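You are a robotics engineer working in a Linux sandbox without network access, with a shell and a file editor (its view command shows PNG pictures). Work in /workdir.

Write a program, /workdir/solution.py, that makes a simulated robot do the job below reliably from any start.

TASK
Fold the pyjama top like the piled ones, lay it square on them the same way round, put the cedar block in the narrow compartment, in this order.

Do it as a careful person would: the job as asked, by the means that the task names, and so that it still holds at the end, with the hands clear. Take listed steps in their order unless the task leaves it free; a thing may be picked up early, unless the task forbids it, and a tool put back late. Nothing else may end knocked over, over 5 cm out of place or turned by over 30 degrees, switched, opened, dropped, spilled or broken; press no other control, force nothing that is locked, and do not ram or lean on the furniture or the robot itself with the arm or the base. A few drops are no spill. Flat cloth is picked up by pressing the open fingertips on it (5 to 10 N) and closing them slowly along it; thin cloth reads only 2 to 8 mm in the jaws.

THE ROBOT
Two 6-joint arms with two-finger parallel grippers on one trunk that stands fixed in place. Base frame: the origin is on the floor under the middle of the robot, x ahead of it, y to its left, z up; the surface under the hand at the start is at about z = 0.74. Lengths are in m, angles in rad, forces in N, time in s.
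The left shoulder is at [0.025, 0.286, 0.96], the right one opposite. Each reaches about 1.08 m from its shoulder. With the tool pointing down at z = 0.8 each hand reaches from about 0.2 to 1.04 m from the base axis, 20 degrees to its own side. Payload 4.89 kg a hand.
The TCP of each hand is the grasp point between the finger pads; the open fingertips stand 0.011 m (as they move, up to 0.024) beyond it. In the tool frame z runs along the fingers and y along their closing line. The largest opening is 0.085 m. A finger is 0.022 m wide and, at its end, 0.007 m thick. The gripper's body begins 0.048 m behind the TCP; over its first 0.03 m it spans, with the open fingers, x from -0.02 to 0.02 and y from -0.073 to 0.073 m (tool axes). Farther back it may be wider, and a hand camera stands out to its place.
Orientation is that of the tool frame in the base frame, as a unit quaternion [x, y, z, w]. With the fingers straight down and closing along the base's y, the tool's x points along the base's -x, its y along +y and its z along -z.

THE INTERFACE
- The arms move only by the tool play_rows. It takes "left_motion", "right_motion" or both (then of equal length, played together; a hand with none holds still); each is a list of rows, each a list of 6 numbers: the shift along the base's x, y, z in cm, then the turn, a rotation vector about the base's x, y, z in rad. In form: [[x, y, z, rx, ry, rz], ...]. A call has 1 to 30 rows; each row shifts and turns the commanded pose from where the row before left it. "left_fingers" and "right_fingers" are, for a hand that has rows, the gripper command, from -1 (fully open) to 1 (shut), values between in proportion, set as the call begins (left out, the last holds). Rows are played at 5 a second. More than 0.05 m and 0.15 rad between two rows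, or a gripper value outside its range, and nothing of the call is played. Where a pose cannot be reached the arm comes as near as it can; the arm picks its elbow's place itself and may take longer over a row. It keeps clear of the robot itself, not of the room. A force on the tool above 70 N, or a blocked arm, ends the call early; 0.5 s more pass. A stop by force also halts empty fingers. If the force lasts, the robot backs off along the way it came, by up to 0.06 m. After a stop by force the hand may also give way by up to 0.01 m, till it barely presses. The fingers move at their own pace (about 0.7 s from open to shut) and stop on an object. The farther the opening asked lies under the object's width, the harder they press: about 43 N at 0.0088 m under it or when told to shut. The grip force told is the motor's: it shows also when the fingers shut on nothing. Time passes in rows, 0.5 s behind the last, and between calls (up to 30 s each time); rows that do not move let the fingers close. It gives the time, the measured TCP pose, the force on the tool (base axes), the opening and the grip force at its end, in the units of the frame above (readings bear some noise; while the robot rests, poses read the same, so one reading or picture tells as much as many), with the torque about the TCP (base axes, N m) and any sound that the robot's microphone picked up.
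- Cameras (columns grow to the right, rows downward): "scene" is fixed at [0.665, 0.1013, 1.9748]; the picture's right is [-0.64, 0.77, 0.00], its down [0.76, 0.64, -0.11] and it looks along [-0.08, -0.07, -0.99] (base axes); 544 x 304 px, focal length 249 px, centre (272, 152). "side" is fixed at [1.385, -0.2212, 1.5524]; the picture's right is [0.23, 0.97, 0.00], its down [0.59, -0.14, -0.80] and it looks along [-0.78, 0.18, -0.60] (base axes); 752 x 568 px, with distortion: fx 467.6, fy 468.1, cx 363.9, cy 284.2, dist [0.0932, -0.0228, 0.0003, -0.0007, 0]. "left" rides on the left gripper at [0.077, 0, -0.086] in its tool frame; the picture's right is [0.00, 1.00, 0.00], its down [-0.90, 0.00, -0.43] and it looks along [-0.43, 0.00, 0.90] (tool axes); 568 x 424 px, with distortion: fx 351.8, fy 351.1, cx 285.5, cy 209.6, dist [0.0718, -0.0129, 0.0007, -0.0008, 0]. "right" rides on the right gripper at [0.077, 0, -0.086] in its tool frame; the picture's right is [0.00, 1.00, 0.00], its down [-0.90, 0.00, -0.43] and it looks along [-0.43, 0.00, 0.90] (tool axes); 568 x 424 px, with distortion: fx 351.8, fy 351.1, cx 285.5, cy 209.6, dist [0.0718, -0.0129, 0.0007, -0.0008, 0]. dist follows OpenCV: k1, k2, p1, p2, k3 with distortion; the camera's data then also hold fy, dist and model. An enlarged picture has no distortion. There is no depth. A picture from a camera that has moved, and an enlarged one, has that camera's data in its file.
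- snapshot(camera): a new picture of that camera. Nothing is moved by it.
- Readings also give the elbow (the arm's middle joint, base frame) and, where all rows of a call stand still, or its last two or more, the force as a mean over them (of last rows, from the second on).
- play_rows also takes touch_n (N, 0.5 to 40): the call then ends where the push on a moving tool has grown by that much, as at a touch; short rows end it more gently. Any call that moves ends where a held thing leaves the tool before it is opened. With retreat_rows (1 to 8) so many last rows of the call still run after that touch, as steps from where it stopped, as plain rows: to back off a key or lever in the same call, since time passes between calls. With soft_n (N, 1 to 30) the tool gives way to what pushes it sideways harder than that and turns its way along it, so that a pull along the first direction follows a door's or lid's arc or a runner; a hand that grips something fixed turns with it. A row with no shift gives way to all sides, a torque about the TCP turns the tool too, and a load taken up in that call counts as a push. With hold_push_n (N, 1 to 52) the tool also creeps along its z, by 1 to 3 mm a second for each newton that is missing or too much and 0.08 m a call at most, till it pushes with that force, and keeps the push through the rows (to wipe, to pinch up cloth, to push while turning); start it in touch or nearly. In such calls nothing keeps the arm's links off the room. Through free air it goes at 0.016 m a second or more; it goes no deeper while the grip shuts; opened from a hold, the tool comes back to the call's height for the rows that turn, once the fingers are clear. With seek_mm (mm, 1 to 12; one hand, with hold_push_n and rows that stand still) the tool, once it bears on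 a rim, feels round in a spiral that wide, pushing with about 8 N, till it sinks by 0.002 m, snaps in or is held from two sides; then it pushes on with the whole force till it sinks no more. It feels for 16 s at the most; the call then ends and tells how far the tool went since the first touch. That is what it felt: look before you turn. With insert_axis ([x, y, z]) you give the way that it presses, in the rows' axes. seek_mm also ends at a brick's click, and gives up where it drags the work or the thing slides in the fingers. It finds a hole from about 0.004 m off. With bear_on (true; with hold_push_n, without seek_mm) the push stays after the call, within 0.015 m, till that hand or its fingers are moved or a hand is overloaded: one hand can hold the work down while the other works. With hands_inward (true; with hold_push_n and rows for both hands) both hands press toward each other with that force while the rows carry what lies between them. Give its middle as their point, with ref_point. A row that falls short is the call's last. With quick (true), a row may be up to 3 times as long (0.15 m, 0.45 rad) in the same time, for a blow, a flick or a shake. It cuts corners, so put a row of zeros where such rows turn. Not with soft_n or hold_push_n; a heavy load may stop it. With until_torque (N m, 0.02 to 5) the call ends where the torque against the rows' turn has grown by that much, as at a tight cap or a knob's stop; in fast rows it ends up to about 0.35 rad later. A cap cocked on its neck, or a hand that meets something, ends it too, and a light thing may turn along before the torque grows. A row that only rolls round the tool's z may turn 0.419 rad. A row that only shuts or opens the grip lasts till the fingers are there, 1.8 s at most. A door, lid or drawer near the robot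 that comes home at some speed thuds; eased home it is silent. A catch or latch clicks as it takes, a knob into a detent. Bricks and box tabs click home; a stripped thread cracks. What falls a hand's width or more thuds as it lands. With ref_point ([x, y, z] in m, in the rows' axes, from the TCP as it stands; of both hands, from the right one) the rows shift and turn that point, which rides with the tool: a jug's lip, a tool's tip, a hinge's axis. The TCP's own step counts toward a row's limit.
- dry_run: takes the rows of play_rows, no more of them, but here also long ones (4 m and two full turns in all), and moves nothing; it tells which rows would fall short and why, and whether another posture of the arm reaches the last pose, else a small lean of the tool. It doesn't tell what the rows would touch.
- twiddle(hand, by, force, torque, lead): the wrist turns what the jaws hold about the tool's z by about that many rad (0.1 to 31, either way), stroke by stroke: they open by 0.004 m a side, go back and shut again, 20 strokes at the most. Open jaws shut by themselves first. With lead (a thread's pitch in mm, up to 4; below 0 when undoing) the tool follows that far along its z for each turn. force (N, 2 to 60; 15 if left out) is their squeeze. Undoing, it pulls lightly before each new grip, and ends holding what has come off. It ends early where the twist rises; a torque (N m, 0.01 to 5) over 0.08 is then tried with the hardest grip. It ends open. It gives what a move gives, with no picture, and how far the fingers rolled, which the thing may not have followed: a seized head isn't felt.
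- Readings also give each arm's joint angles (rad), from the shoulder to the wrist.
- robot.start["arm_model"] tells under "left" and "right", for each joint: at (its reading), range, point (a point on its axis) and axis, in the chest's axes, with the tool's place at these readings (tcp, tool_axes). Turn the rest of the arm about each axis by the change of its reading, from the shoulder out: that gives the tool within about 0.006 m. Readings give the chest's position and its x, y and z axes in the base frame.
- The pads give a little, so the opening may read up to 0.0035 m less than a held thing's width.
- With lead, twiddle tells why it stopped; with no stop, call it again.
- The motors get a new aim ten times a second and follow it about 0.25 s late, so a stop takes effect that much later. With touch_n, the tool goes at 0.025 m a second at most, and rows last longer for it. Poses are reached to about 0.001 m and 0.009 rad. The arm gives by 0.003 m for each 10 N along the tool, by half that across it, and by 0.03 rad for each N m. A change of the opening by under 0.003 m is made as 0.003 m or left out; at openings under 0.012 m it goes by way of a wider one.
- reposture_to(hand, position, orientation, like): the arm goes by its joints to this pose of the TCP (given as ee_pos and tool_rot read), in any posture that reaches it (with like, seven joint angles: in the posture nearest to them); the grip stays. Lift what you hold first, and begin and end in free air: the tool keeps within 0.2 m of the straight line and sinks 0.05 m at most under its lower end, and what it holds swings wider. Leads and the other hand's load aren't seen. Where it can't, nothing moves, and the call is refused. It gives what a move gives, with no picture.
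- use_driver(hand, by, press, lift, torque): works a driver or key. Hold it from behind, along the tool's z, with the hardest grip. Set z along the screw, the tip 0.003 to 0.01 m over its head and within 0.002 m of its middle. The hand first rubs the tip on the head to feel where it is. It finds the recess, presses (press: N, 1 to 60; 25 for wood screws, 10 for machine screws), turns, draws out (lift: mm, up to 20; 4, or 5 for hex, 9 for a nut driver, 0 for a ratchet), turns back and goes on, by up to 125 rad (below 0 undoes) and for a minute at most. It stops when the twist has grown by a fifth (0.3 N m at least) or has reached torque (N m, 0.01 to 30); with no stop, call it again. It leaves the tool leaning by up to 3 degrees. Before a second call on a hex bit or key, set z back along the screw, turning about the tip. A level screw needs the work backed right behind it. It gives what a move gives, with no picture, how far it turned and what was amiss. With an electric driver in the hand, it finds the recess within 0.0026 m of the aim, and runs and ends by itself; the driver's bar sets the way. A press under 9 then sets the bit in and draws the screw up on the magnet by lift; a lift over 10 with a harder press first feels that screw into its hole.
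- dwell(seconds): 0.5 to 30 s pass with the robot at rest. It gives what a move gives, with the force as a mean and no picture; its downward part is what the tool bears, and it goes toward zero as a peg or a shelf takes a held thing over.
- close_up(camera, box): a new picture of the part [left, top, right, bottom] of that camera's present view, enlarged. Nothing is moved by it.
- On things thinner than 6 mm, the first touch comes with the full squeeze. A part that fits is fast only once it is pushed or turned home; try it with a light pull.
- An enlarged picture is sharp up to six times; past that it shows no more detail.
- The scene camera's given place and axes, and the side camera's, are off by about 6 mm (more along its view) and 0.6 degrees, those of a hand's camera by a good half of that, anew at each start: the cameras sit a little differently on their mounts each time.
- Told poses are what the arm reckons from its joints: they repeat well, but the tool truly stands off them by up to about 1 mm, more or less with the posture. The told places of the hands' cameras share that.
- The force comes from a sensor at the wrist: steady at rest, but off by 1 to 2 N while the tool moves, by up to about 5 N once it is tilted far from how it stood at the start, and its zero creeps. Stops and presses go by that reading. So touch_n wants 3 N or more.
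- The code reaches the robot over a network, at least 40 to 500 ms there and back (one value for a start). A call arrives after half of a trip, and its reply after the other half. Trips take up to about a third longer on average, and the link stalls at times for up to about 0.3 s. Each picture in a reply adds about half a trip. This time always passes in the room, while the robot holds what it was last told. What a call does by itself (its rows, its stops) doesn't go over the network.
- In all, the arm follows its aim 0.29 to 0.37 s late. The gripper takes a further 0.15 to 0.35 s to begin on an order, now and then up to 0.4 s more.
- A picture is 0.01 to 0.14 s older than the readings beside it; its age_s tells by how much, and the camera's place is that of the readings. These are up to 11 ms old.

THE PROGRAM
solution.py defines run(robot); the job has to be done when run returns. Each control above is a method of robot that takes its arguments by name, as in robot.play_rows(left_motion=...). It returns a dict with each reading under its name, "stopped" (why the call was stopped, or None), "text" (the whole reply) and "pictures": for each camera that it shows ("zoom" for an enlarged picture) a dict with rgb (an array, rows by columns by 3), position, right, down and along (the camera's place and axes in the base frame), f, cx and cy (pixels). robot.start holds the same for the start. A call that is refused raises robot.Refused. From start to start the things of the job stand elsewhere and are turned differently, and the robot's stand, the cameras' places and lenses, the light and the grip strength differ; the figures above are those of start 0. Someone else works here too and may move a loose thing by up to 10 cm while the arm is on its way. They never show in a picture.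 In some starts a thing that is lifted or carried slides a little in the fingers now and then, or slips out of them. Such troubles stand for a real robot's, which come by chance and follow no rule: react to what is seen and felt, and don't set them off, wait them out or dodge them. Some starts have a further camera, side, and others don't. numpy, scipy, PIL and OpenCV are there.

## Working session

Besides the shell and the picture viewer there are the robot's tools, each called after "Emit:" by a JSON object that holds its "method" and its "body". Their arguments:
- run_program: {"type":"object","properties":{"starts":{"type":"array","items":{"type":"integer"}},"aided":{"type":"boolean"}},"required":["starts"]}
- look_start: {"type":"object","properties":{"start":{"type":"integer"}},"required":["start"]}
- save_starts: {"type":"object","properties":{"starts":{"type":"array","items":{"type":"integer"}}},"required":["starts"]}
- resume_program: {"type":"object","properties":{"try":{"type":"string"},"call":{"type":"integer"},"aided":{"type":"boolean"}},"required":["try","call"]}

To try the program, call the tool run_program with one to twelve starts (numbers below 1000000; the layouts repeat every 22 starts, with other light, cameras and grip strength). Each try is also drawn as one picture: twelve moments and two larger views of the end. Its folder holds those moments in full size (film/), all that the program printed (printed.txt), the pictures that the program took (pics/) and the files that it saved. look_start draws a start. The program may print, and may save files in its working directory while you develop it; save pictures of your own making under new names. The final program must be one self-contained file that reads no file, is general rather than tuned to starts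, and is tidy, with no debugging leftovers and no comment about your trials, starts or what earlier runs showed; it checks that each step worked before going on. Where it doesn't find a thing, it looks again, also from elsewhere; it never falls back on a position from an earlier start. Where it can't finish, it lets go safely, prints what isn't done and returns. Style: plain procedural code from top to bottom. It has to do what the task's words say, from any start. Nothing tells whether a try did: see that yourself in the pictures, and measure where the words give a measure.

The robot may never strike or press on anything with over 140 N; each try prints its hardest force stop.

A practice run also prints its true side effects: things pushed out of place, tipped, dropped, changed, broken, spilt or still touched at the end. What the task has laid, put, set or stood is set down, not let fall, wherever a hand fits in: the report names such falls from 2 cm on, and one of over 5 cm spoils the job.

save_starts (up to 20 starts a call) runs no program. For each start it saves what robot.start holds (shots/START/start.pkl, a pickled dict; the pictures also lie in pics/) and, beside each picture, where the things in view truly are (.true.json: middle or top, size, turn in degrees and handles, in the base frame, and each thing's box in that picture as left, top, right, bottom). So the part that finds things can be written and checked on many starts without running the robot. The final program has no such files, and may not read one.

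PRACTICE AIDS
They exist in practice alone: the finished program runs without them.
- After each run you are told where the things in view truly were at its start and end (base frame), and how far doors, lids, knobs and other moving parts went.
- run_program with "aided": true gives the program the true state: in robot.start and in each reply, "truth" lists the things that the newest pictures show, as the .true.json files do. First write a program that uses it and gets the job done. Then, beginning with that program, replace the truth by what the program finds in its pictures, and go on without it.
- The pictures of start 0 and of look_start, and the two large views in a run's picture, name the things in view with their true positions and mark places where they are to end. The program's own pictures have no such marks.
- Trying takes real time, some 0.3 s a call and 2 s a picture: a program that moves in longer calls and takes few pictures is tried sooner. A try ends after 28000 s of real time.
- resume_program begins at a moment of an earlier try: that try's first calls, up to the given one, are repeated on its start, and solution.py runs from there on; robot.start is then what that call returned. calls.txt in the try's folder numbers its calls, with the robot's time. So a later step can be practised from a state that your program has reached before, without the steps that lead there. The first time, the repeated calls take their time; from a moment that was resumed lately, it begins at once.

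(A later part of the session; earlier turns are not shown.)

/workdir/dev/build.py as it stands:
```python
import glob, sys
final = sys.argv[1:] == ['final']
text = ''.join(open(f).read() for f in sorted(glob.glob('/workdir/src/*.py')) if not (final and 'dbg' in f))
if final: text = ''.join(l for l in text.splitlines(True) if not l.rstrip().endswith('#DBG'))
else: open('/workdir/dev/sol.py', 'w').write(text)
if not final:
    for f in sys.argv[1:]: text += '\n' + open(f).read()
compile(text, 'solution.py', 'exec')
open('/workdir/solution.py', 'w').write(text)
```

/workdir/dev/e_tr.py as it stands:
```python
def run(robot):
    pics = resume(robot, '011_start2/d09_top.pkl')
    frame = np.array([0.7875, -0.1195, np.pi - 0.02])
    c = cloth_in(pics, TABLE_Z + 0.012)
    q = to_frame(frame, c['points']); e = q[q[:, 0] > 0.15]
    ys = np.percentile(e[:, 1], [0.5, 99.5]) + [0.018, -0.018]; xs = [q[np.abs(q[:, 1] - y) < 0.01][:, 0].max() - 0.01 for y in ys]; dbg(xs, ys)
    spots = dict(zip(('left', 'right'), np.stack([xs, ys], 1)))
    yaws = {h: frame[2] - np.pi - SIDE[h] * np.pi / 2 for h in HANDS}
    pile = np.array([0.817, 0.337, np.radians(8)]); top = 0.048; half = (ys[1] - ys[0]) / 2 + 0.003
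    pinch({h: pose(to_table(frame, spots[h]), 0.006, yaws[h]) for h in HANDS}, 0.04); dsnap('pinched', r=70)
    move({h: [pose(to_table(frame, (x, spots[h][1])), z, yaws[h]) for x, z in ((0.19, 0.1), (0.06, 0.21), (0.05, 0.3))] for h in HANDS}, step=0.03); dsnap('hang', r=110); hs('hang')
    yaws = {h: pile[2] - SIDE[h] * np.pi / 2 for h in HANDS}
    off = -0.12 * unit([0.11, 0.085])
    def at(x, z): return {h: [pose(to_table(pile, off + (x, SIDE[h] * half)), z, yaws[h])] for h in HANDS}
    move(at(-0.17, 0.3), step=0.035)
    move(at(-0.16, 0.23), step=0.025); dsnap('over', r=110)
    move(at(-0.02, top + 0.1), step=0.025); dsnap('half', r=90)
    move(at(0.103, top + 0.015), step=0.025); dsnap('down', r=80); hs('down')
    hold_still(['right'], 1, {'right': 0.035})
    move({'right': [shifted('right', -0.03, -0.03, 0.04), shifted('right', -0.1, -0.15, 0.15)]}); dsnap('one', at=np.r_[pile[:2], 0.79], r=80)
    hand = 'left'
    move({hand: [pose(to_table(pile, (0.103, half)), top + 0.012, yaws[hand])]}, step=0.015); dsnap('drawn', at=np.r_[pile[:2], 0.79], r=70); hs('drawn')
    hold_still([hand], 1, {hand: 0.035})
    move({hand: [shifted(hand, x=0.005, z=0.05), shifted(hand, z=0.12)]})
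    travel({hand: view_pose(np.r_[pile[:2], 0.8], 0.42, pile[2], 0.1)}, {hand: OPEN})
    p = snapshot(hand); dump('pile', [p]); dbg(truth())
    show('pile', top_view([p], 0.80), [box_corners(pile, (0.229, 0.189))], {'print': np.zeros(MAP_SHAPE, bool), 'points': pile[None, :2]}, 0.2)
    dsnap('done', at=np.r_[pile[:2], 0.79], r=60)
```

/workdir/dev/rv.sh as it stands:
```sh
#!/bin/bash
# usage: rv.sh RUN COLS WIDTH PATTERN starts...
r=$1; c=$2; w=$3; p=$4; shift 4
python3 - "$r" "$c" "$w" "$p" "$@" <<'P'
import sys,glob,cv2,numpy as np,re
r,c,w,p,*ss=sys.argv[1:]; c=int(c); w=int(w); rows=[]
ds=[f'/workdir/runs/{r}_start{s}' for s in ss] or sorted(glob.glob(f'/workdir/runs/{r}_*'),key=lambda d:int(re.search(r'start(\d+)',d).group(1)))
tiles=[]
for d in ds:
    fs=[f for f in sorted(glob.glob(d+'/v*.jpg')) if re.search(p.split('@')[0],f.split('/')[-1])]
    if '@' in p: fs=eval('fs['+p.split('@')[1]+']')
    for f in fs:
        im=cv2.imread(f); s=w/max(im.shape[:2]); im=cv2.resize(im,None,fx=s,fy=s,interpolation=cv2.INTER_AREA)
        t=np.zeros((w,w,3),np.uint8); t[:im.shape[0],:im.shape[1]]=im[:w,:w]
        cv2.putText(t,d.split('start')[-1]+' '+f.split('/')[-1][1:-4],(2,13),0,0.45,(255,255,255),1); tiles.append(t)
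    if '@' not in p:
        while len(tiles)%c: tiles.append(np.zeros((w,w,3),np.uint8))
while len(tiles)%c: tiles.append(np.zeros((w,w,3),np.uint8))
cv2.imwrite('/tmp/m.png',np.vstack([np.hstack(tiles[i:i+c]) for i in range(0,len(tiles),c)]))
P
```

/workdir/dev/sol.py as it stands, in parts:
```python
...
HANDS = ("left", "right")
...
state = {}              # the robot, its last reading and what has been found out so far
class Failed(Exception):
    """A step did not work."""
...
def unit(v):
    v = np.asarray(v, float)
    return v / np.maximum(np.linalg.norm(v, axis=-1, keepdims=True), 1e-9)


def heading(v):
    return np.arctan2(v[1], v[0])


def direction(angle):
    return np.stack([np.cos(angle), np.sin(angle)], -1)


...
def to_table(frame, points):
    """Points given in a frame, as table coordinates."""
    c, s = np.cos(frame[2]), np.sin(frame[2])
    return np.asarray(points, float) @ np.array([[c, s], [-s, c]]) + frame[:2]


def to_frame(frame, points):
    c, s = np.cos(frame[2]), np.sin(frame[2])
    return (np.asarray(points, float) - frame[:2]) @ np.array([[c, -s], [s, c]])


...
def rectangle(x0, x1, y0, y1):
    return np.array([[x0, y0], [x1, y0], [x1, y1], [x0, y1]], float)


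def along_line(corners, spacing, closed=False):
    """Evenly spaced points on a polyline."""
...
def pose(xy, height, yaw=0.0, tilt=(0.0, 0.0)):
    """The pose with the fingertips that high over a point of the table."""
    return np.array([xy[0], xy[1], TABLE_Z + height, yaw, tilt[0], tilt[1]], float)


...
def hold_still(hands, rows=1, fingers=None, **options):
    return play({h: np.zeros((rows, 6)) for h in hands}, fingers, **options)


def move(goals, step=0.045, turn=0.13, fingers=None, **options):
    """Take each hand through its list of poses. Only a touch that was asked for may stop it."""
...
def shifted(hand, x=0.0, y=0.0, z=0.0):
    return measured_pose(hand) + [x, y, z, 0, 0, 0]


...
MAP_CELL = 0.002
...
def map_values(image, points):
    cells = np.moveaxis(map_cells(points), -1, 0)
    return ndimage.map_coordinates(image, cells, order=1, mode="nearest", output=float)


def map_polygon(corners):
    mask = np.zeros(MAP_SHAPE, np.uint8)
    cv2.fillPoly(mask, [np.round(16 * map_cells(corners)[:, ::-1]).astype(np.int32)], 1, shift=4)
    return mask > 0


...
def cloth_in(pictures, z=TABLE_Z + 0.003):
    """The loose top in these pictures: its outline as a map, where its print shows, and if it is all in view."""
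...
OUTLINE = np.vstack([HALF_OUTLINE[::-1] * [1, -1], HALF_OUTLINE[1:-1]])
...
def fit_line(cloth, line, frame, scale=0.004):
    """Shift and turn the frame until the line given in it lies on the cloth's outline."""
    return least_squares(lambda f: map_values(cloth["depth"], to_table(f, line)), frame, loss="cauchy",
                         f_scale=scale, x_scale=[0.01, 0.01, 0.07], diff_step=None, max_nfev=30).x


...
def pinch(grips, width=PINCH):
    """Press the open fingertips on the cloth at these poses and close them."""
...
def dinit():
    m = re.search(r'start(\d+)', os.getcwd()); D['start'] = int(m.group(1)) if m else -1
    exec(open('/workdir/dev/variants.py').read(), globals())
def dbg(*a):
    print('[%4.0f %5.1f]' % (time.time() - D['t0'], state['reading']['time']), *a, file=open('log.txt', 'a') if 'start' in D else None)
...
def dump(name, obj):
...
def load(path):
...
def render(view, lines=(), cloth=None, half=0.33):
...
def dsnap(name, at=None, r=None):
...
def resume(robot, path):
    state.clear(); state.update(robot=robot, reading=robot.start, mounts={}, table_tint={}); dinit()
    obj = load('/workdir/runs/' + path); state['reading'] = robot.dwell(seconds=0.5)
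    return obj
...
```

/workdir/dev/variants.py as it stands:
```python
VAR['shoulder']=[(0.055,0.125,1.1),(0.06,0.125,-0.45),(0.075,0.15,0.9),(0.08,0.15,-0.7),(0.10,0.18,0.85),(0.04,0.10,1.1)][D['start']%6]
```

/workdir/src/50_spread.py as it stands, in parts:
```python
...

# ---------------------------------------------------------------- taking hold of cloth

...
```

View /tmp/m.png

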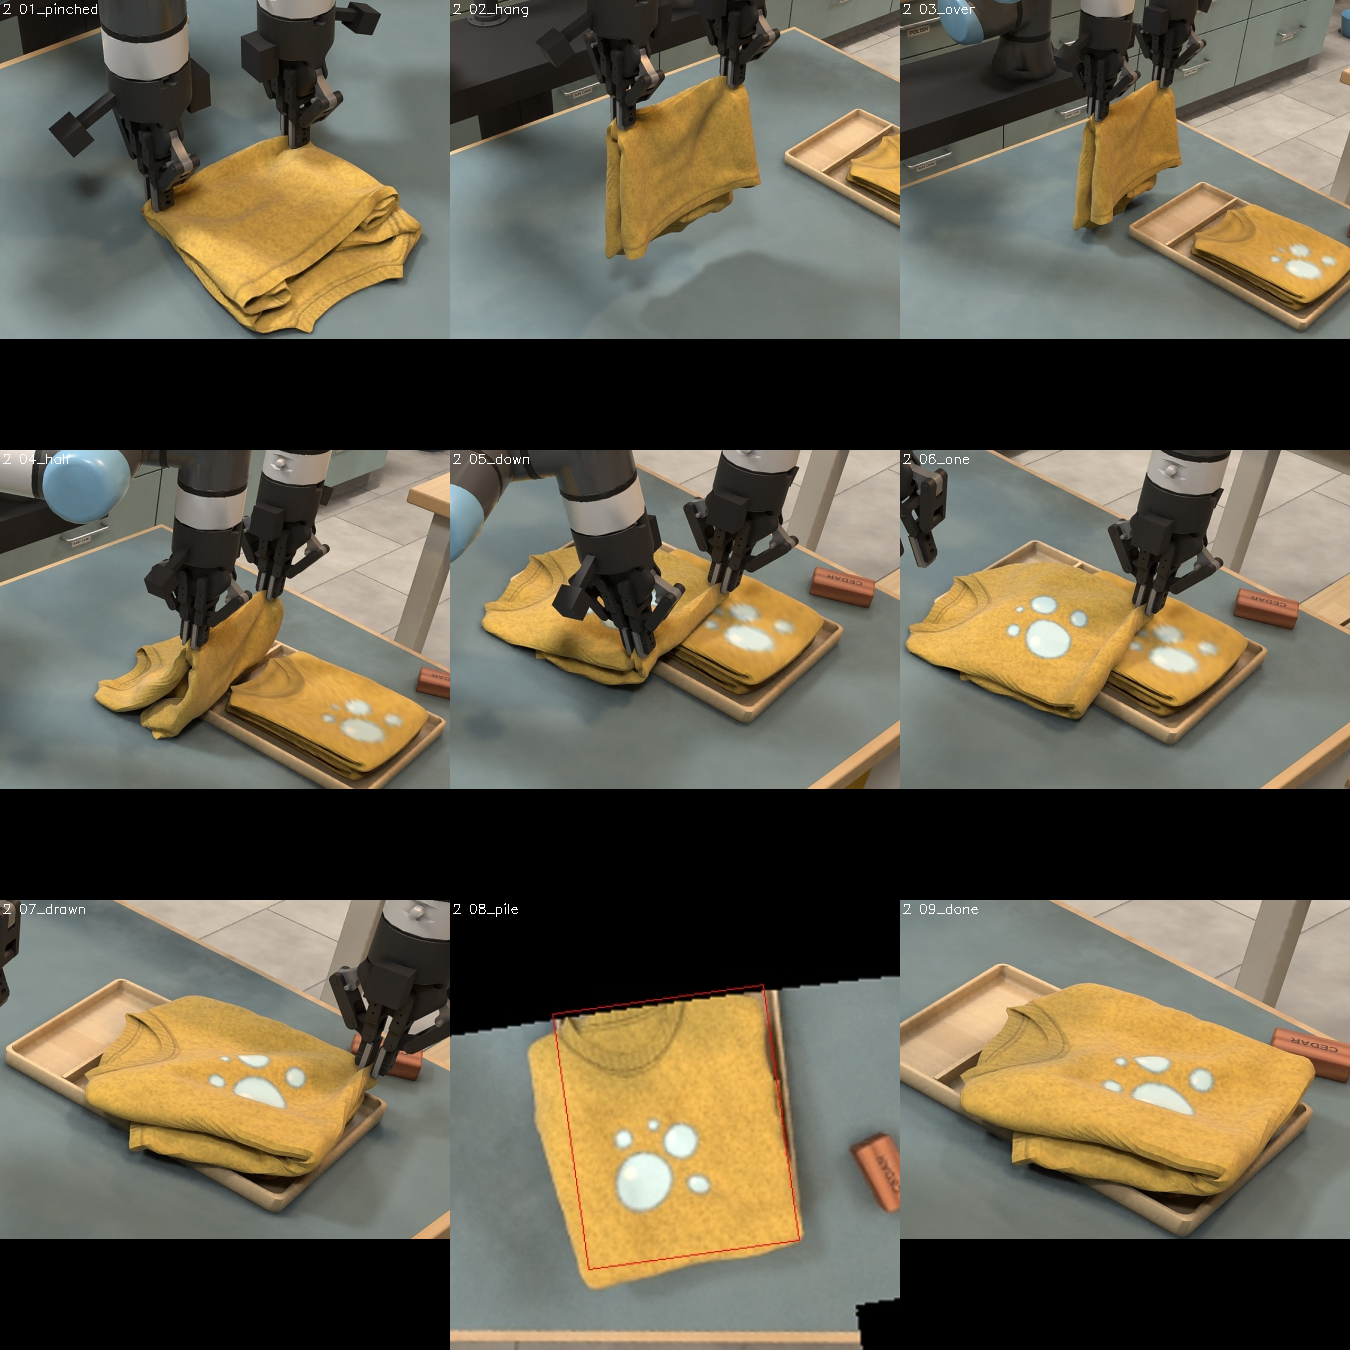

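```bash
cd /workdir; python3 - <<'P'
s=open('dev/e_tr.py').read()
s=s.replace("off = -0.12 * unit([0.11, 0.085])","off = np.array([-0.17, 0])")
s=s.replace("dsnap('pinched', r=70)","").replace("dsnap('hang', r=110); ","")
s=s.replace("move(at(-0.17, 0.3), step=0.035)","move(at(-0.2, 0.3), step=0.035)").replace("move(at(-0.16, 0.23), step=0.025)","move(at(-0.18, 0.225), step=0.025)").replace("at(-0.02, top + 0.1)","at(-0.02, top + 0.075)")
a=s.index("    hold_still(['right']"); b=s.index("    move({hand: [pose(to_table(pile, (0.103, half))")
s=s[:a]+"""    hold_still(HANDS, 1, {h: 0.035 for h in HANDS})
    move({'left': [shifted('left', z=0.04), shifted('left', z=0.1)], 'right': [shifted('right', 0, 0, 0.04), shifted('right', -0.1, -0.2, 0.15)]}); dsnap('one', at=np.r_[pile[:2], 0.79], r=80)
    hand = 'left'; half = 0
    pinch({hand: pose(to_table(pile, off + (0.103, 0)), top + 0.004, yaws[hand])}, 0.035); dsnap('regrip', r=70)
    move({hand: [shifted(hand, z=0.012)]})
"""+s[b:]
s=s.replace("0.42, pile[2], 0.1","0.48, pile[2], 0.1")
open('dev/e_tr2.py','w').write(s)
P
python3 dev/build.py dev/e_tr2.py; rm /tmp/m.png
```

```text
(no output)
```

Emit:
{"method": "resume_program", "body": {"try": "011_start2", "call": 128, "aided": true}}

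```text
start 2: the program ran to its end; ended at 317 s after 30 calls; force stops 0; side effects: none; picture: runs/014_start2/film.png
truly, at the start (base frame, m): yellow pyjama top middle [0.629, -0.488, 0.775], its own corners (two of the hem, then the upper outer ends) [[0.7, -0.474, 0.742], [0.644, -0.487, 0.741], [0.57, -0.409, 0.745], [0.705, -0.535, 0.741]], the middle of its top edge [0.529, -0.49, 0.742], 18% lying open; cedar block middle [0.869, 0.548, 0.751], turned -152.0 degrees; narrow compartment top [0.649, 0.321, 0.746], turned 96.0 degrees; folded pyjama top middle [0.817, 0.337, 0.777], turned 98.0 degrees; linen tray middle [0.773, 0.335, 0.751], turned 96.0 degrees; folded pyjama top middle [0.804, 0.339, 0.756], turned 95.0 degrees
truly, at the end (base frame, m): yellow pyjama top middle [0.823, 0.341, 0.798], its own corners (two of the hem, then the upper outer ends) [[0.756, 0.246, 0.793], [0.76, 0.407, 0.793], [0.724, 0.346, 0.789], [0.758, 0.331, 0.795]], the middle of its top edge [0.702, 0.321, 0.778], 33% lying open; cedar block middle [0.869, 0.548, 0.751], turned -152.0 degrees; narrow compartment top [0.65, 0.321, 0.746], turned 96.0 degrees; linen tray middle [0.773, 0.335, 0.751], turned 96.0 degrees; folded pyjama top middle [0.821, 0.338, 0.777], turned 98.0 degrees; folded pyjama top middle [0.805, 0.339, 0.756], turned 95.0 degrees
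```

```bash
cd /workdir; cat runs/014_start2/log.txt | cut -c1-400; dev/rv.sh 014 4 380 '.'
```

```text
[   3 261.8] [0.21304559547876686, 0.21012579014154023] [-0.0818  0.0801]
[  24 268.6] pressed l z7.0 w40.4 F[0.5, 0.5, 1.9] r z4.4 w40.4 F[-0.8, 0.1, 4.0]
[  50 271.1] pinched l z7.3 w6.0 F[1.6, -0.6, 6.5] r z7.0 w5.6 F[1.6, -0.4, 7.6]
[  87 274.9] hang l z296.7 w5.6 F[0.2, -0.1, -0.1] r z297.1 w4.8 F[0.0, -0.3, -0.1]
[ 195 286.5] down l z63.6 w5.6 F[-0.5, -0.5, 1.6] r z63.3 w4.8 F[-0.4, 0.6, 1.6]
[ 243 296.2] pressed l z51.1 w34.8 F[0.5, 0.2, 0.8]
[ 295 302.5] pinched l z49.3 w6.8 F[-0.1, 0.0, 7.0]
[ 347 308.1] drawn l z59.4 w3.6 F[-0.3, 0.0, -0.1] r z212.8 w34.8 F[0.0, -0.2, 0.3]
[ 365 315.7] [{'centre': [0.823, 0.341, 0.798], 'corners': [[0.935, 0.256, 0.804], [0.91, 0.446, 0.811], [0.703, 0.443, 0.801], [0.722, 0.229, 0.795]], 'top_z': 0.823, 'own_corners': [[0.756, 0.246, 0.793], [0.76, 0.407, 0.793], [0.724, 0.346, 0.789], [0.758, 0.331, 0.795]], 'lies_open': 0.33, 'neck': [0.702, 0.321, 0.778]}]
```

View /tmp/m.png

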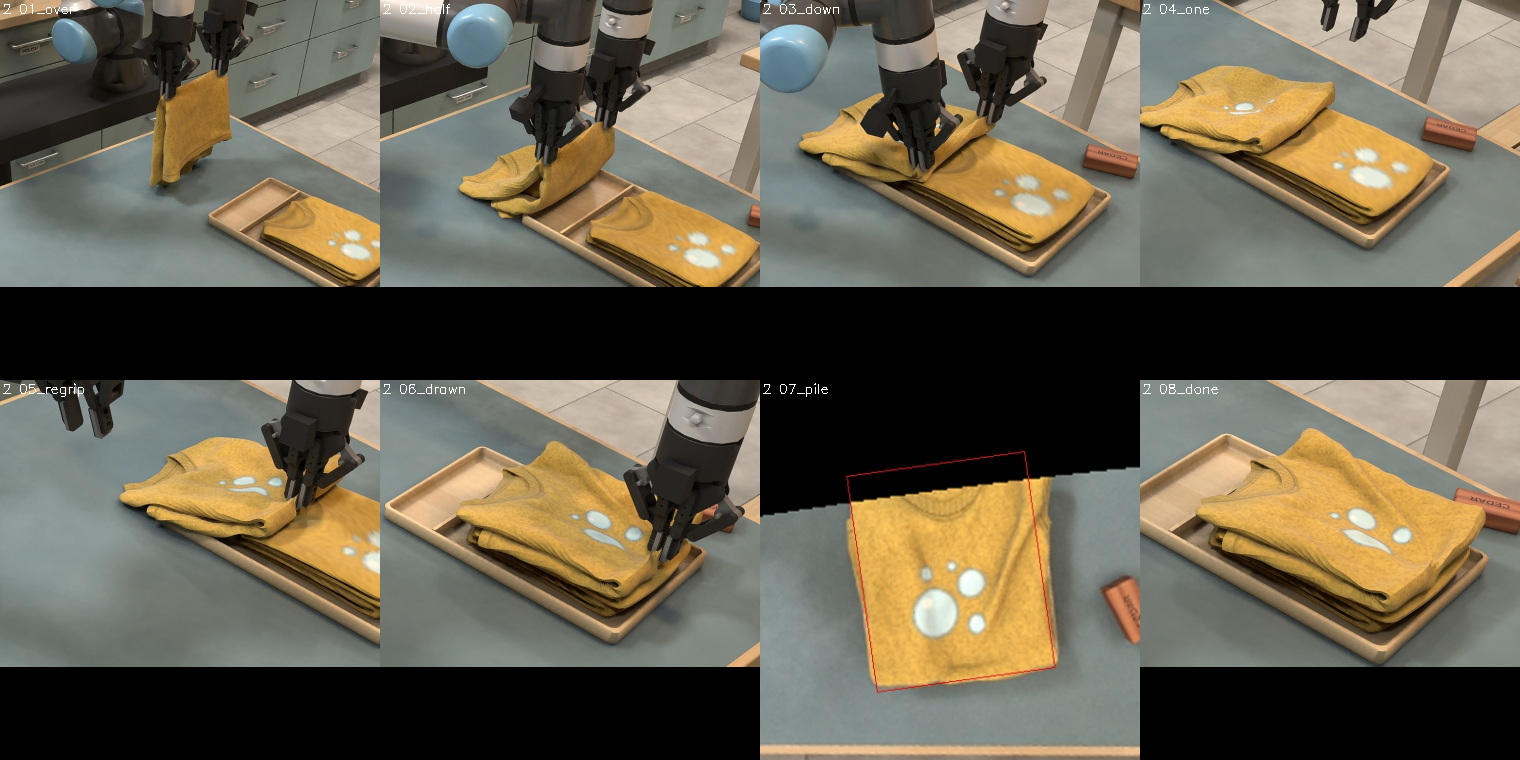

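```bash
cd /workdir; cat > dev/states.py <<'P'
import sys,glob,os; sys.path.insert(0,'/workdir/dev')
from sol import *
def cached(f):
    c=f.replace('.pkl','.cloth')
    if os.path.exists(c): return pickle.load(open(c,'rb'))
    cl=cloth_in(load(f)); cl.pop('pictures'); cl['view']={k:(v.astype(np.float16) if v.dtype!=bool else v) for k,v in cl['view'].items()}
    pickle.dump(cl,open(c,'wb')); return cl
def tile(cl,lines,text,w=260,half=0.3):
    v={k:(x.astype(np.float32) if x.dtype!=bool else x) for k,x in cl['view'].items()}
    im=render(v,[],cl,half); c=(cl['points'].min(0)+cl['points'].max(0))/2
    im=cv2.resize(im,(w,w),interpolation=cv2.INTER_AREA)
    for k,l in enumerate(lines):
        p=((np.asarray(l)-c)/(2*half)*w+w/2)[:,::-1]
        if len(p)<=2:
            for q in p: cv2.circle(im,tuple(int(x) for x in q),4,(255,0,0),-1)
        else: cv2.polylines(im,[np.round(p*16).astype(np.int32)],True,[(0,0,255),(0,255,0),(255,255,0)][k%3],1,cv2.LINE_AA,4)
    for k,t in enumerate(text.split('\n')): cv2.putText(im,t,(2,11+12*k),0,0.38,(255,255,255),1)
    return im
def sheet(tiles,cols):
    tiles=list(tiles)
    while len(tiles)%cols: tiles.append(np.zeros_like(tiles[0]))
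    cv2.imwrite('/tmp/m.png',np.vstack([np.hstack(tiles[i:i+cols]) for i in range(0,len(tiles),cols)]))
def tops(pattern):
    return [f.replace('/v','/d').replace('.jpg','.pkl') for f in sorted(glob.glob('/workdir/runs/'+pattern+'/v*_top.jpg'))]
def label(f): return f.split('runs/')[1].replace('_start','s').replace('_top.pkl','')
P
python3 - <<'P'
import sys; sys.path.insert(0,'/workdir/dev')
from states import *
fs=[f for f in tops('006*')+tops('005*') if os.path.exists(f)]
T=[]
for f in fs:
    try: c=cached(f)
    except Exception as e: print(f,e); continue
    if c['area']>0.035: T.append(tile(c,[],label(f)+' %.3f'%c['area'],220))
print(len(T)); sheet(T,7)
P
```

```text
31
```

View /tmp/m.png

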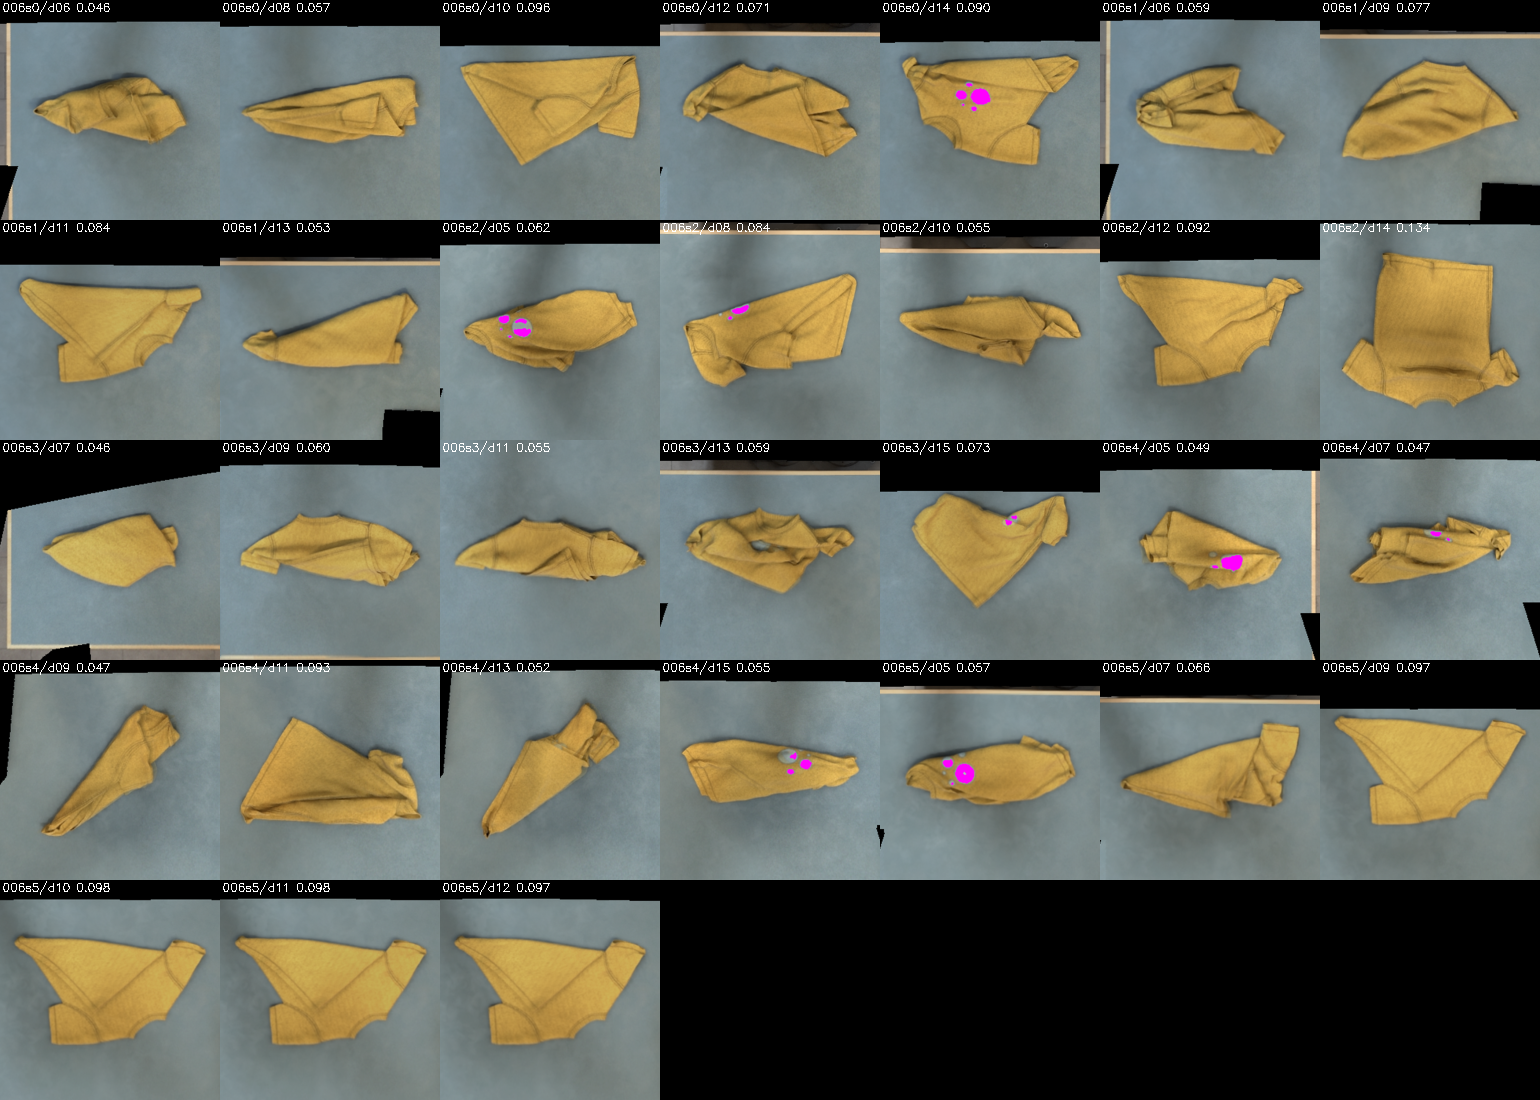

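```bash
cd /workdir; python3 - <<'P'
import sys; sys.path.insert(0,'/workdir/dev')
from states import *
R='/workdir/runs/'
fs=[R+x+'_top.pkl' for x in ('006_start5/d09','006_start5/d12','006_start1/d11','006_start2/d12','006_start2/d14','006_start0/d14','006_start3/d09','006_start3/d11','006_start1/d09','006_start0/d12')]
half=np.array([[0.018,0.0],[0.014,0.028],[0.0,0.053],[0.014,0.064],[0.028,0.1]])
core=along_line(np.vstack([half[:0:-1]*[1,-1],half]),0.003)
im=np.full((700,1500,3),255,np.uint8)
for k,f in enumerate(fs):
    c=cached(f); o=along_line(c['outline'],0.004,closed=True)
    def mis(fr): return np.minimum(np.abs(map_values(c['depth'],to_table(fr,core))),0.01).mean()+max(0,0.01-map_values(c['depth'],to_table(fr,[[0.06,0]]))[0])
    g=[]
    for a,b in zip(np.roll(o,14,0),np.roll(o,-14,0)): g+=[np.r_[(a+b)/2,heading(b-a)+t] for t in (np.pi/2,-np.pi/2)]
    fits=sorted([fit_line(c,core,x,0.002) for x in sorted(g,key=mis)[:20]],key=mis)
    fr=fits[0]; other=[mis(x) for x in fits if np.linalg.norm(x[:2]-fr[:2])>0.03]
    print(label(f),round(mis(fr)*1000,2),np.round(np.array(other[:1])*1000,2))
    q=to_frame(fr,c['outline']); q=q[q[:,0]<0.23]
    col=[(255,0,0),(0,160,0),(0,0,255),(200,0,200),(0,0,0),(0,200,200)][k] if k<6 else (190,190,190)
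    for p in q: cv2.circle(im,(int(750+p[1]*2700),int(40+p[0]*2700)),1,col,-1)
for v in np.arange(-0.25,0.26,0.05): cv2.line(im,(int(750+v*2700),0),(int(750+v*2700),700),(220,220,220)); cv2.line(im,(0,int(40+v*2700)),(1500,int(40+v*2700)),(220,220,220))
cv2.polylines(im,[(OUTLINE[:,::-1]*2700+[750,40]).astype(np.int32)],True,(0,140,255),1)
cv2.imwrite('/tmp/m.png',im)
P
```

```text
006s5/d09 0.81 [3.22]
006s5/d12 0.85 [3.03]
006s1/d11 1.67 [3.65]
006s2/d12 1.48 [3.7]
006s2/d14 2.95 [3.57]
006s0/d14 1.64 [3.54]
006s3/d09 2.29 [3.38]
006s3/d11 2.5 [3.58]
006s1/d09 3.31 [3.85]
006s0/d12 2.9 [4.24]
```

View /tmp/m.png

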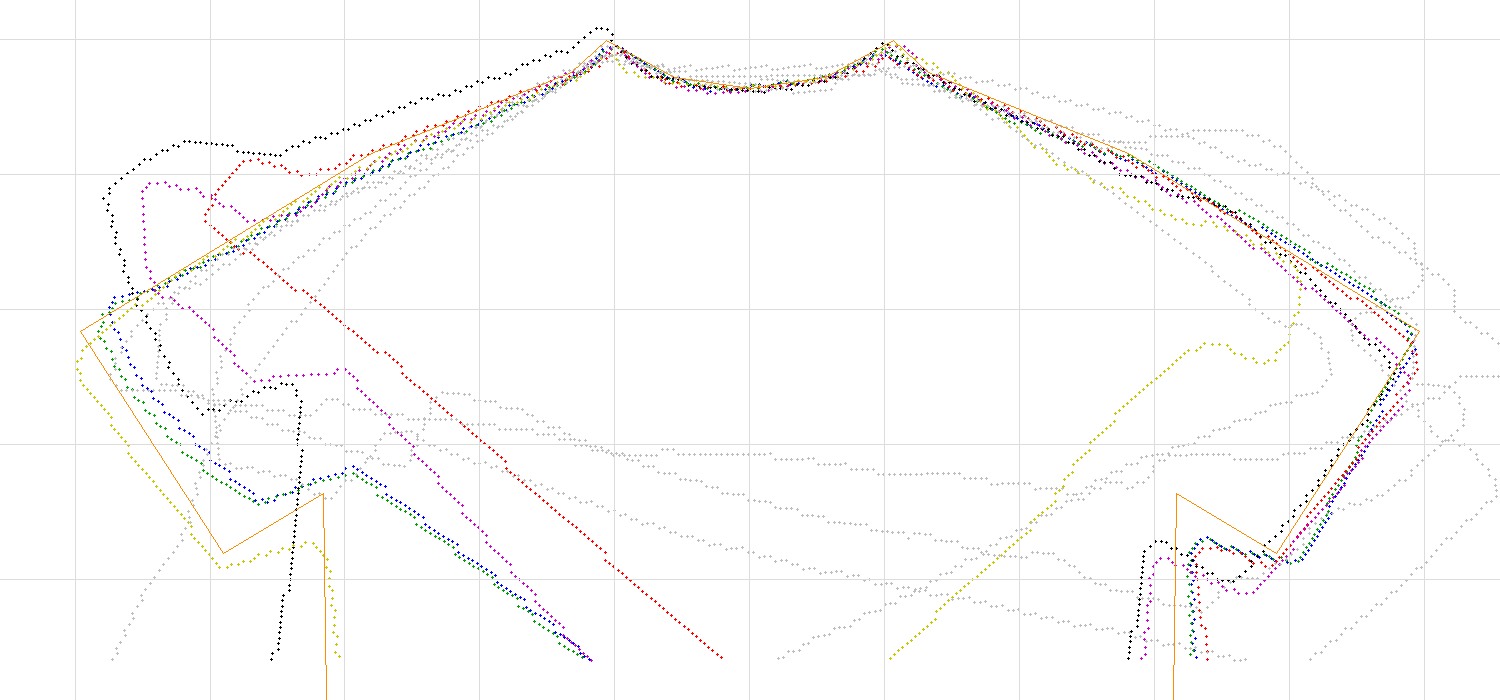

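```bash
cd /workdir; cat > src/50_shape.py <<'P'

# ---------------------------------------------------------------- the top's shape

# One half of the top lying flat. x runs from the tips of the collar toward the hem, y sideways.
HALF_OUTLINE = np.array([[0.018, 0.0], [0.0145, 0.028], [0.0, 0.051], [0.012, 0.063], [0.021, 0.08], [0.047, 0.14],
                         [0.112, 0.246], [0.196, 0.194], [0.187, 0.158], [0.42, 0.155], [0.42, 0.0]])
OUTLINE = np.vstack([HALF_OUTLINE[::-1] * [1, -1], HALF_OUTLINE[1:-1]])
COLLAR = along_line(np.vstack([HALF_OUTLINE[4:0:-1] * [1, -1], HALF_OUTLINE[:5]]), 0.003)
SHOULDER, CUFF, HEM_CORNER = np.array([0.042, 0.128]), HALF_OUTLINE[6], HALF_OUTLINE[9]
LENGTH = HEM_CORNER[0]
BOTH_SIDES = np.array([[1, 1], [1, -1]])


def fit_line(depth, line, frame, scale=0.002):
    """Shift and turn the frame until the line given in it lies on the outline of a depth map."""
    return least_squares(lambda f: map_values(depth, to_table(f, line)), frame, loss="cauchy",
                         f_scale=scale, x_scale=[0.01, 0.01, 0.1], max_nfev=30).x


def find_collar(cloth):
    """The top's frame, if its collar and both its shoulders show in the outline."""
    outline = along_line(cloth["outline"], 0.004, closed=True)

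    def misfit(frame):
        collar, neck, shoulders = (map_values(cloth["depth"], to_table(frame, points))
                                   for points in (COLLAR, [[0.06, 0]], SHOULDER * BOTH_SIDES))
        return np.abs(collar).mean() + max(0, 0.02 - neck[0]) + 0.2 * max(0, np.abs(shoulders).max() - 0.018)

    guesses = [np.r_[(a + b) / 2, heading(b - a) + turn] for turn in (np.pi / 2, -np.pi / 2)
               for a, b in zip(np.roll(outline, 14, 0), np.roll(outline, -14, 0))]
    frame = min((fit_line(cloth["depth"], COLLAR, g) for g in sorted(guesses, key=misfit)[:16]), key=misfit)
    cloth['misfit'] = misfit(frame) #DBG
    return frame if misfit(frame) < 0.0021 else None


def find_hem(cloth):
    """The ends of a straight edge as long as the hem that starts at a square corner, if there is one."""
    corners = cv2.approxPolyDP(cloth["outline"].astype(np.float32), 0.011, True)[:, 0].astype(float)
    found = []
    for ring in (corners, corners[::-1]):
        for before, corner, end in zip(np.roll(ring, 1, 0), ring, np.roll(ring, -1, 0)):
            side, hem = before - corner, end - corner
            inside, beyond = map_values(cloth["depth"], [corner + 0.3 * (side + hem), end + 0.03 * unit(hem)])
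            square = abs(unit(side) @ unit(hem)) < 0.42 and np.linalg.norm(side) > 0.17
            if square and inside > 0.03 and beyond < -0.005 and 0.25 < np.linalg.norm(hem) < 0.335:
                found.append((abs(np.linalg.norm(hem) - 0.3), np.array([corner, end]), unit(-side)))
    return min(found, key=lambda f: f[0])[1:] if found else None


def shows_front(cloth, frame):
    chest = map_polygon(to_table(frame, rectangle(0.08, 0.24, -0.08, 0.08)))
    return (cloth["print"] & chest).sum() * MAP_CELL ** 2 > 0.0002


def outermost(cloth, frame, way, x_range=(-1.0, 1.0)):
    """The point of the outline, in the frame, that lies farthest in a direction."""
    outline = to_frame(frame, cloth["outline"])
    outline = outline[(outline[:, 0] > x_range[0]) & (outline[:, 0] < x_range[1])]
    if not len(outline):
        raise Failed("the top is not where it was")
    extent = outline @ way
    return outline[extent > extent.max() - 0.002].mean(0)


def hem_corners(cloth, frame):
    return np.array([outermost(cloth, frame, way) for way in BOTH_SIDES])


def cuffs(cloth, frame):
    return np.array([outermost(cloth, frame, way, (0.0, 0.22)) for way in BOTH_SIDES * [-0.1, 1]])


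def squared(cloth, collar):
    """The frame at the collar whose x runs through the middle of the hem."""
    return collar + [0, 0, heading(hem_corners(cloth, collar).mean(0))]


def body_flaw(cloth, collar):
    """What keeps the top's body from counting as spread out front down, or None."""
    frame = squared(cloth, collar)
    hem = hem_corners(cloth, frame)
    body = map_polygon(to_table(frame, rectangle(0.06, LENGTH - 0.025, -0.138, 0.138)))
    dbg('body', hem.ravel(), 'cuffs', cuffs(cloth, frame).ravel(), 'skew', frame[2] - collar[2], 'cover', cloth["mask"][body].mean()) #DBG
    checks = {"its front is up": not shows_front(cloth, frame),
              "it is not drawn out": hem[:, 0].mean() > LENGTH - 0.025 and cloth["mask"][body].mean() > 0.98,
              "its hem is not spread": hem[0, 1] - hem[1, 1] > 0.275,
              "it lies askew": abs(hem[0, 0] - hem[1, 0]) < 0.04 and abs(frame[2] - collar[2]) < 0.14}
    return next((flaw for flaw, fine in checks.items() if not fine), None)


def farthest_ends(cloth):
    """The two points of the outline that lie farthest apart."""
    hull = cv2.convexHull(cloth["outline"].astype(np.float32))[:, 0].astype(float)
    gaps = np.linalg.norm(hull[:, None] - hull, axis=-1)
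    return hull[list(np.unravel_index(gaps.argmax(), gaps.shape))]

P
mv src/50_spread.py dev/old_spread.txt
python3 - <<'P'
s=open('/workdir/dev/old_spread.txt').read()
open('/workdir/src/55_tmp.py','w').write(s[s.index('# ---------------------------------------------------------------- taking hold'):])
P
python3 dev/build.py; python3 - <<'P'
import sys; sys.path.insert(0,'/workdir/dev')
from states import *
fs=[f for f in tops('006*')+tops('005*') if os.path.exists(f)]
T=[]
state['reading']={'time':0}
for f in fs:
    c=cached(f); t=time.time()
    fr=find_collar(c); h=find_hem(c)
    print(label(f), '%.1f'%(1000*c['misfit']), fr is not None, h is not None, end=' | ')
    if fr is not None or h is not None: T.append(tile(c,([to_table(fr,OUTLINE)] if fr is not None else [])+([h[0]] if h else []),label(f)+' %.1f'%(1000*c['misfit']),220))
print(time.time()-t); sheet(T,7)
P
```

```text
006s0/d03 6.6 False False | 006s0/d04 6.8 False False | 006s0/d06 4.2 False False | 006s0/d08 4.1 False False | 006s0/d10 5.9 False True | 006s0/d12 3.1 False False | 006s0/d14 1.5 True False | 006s1/d03 6.8 False False | 006s1/d04 4.6 False False | 006s1/d06 4.7 False False | 006s1/d07 4.4 False False | 006s1/d09 3.1 False False | 006s1/d11 1.4 True False | 006s1/d13 3.7 False False | 006s2/d03 6.7 False False | 006s2/d05 4.3 False False | 006s2/d08 3.4 False False | 006s2/d10 3.2 False False | 006s2/d12 1.4 True False | 006s2/d14 2.6 False True | 006s3/d03 7.0 False False | 006s3/d05 6.9 False False | 006s3/d07 4.2 False False | 006s3/d09 2.3 False False | 006s3/d11 3.0 False False | 006s3/d13 2.0 True False | 006s3/d15 4.7 False False | 006s4/d03 5.8 False False | 006s4/d05 4.1 False False | 006s4/d07 5.1 False False | 006s4/d09 4.1 False False | 006s4/d11 6.8 False True | 006s4/d13 4.9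 False False | 006s4/d15 4.3 False False | 006s5/d03 6.1 False False | 006s5/d05 2.8 False False | 006s5/d07 5.3 False False | 006s5/d09 0.8 True False | 006s5/d10 0.7 True False | 006s5/d11 0.7 True False | 006s5/d12 0.7 True False | 0.11244869232177734
```

View /tmp/m.png

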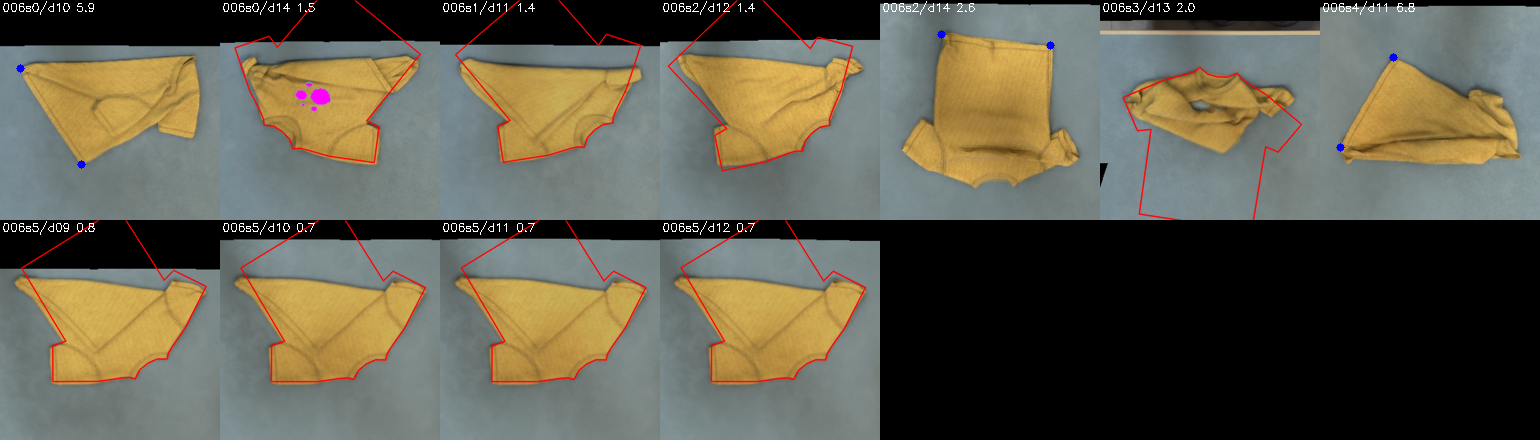

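```bash
cd /workdir; python3 - <<'P'
import sys; sys.path.insert(0,'/workdir/dev')
from states import *
R='/workdir/runs/'
fs=[R+x+'_top.pkl' for x in ('006_start5/d09','006_start1/d11','006_start2/d12','006_start0/d14')]
T=[]
for f in fs:
    c=cached(f); fr=find_collar(c)
    g=np.stack(np.meshgrid(np.arange(-0.02,0.13,0.0005),np.arange(-0.09,0.09,0.0005),indexing='ij'),-1)
    b=map_values(c['view']['bright'].astype(np.float32),to_table(fr,g)); m=np.median(b[100:])
    T.append(np.dstack([np.clip((b/m-0.6)*400,0,255).astype(np.uint8)]*3))
sheet(T,4)
P
```

```text
(no output)
```

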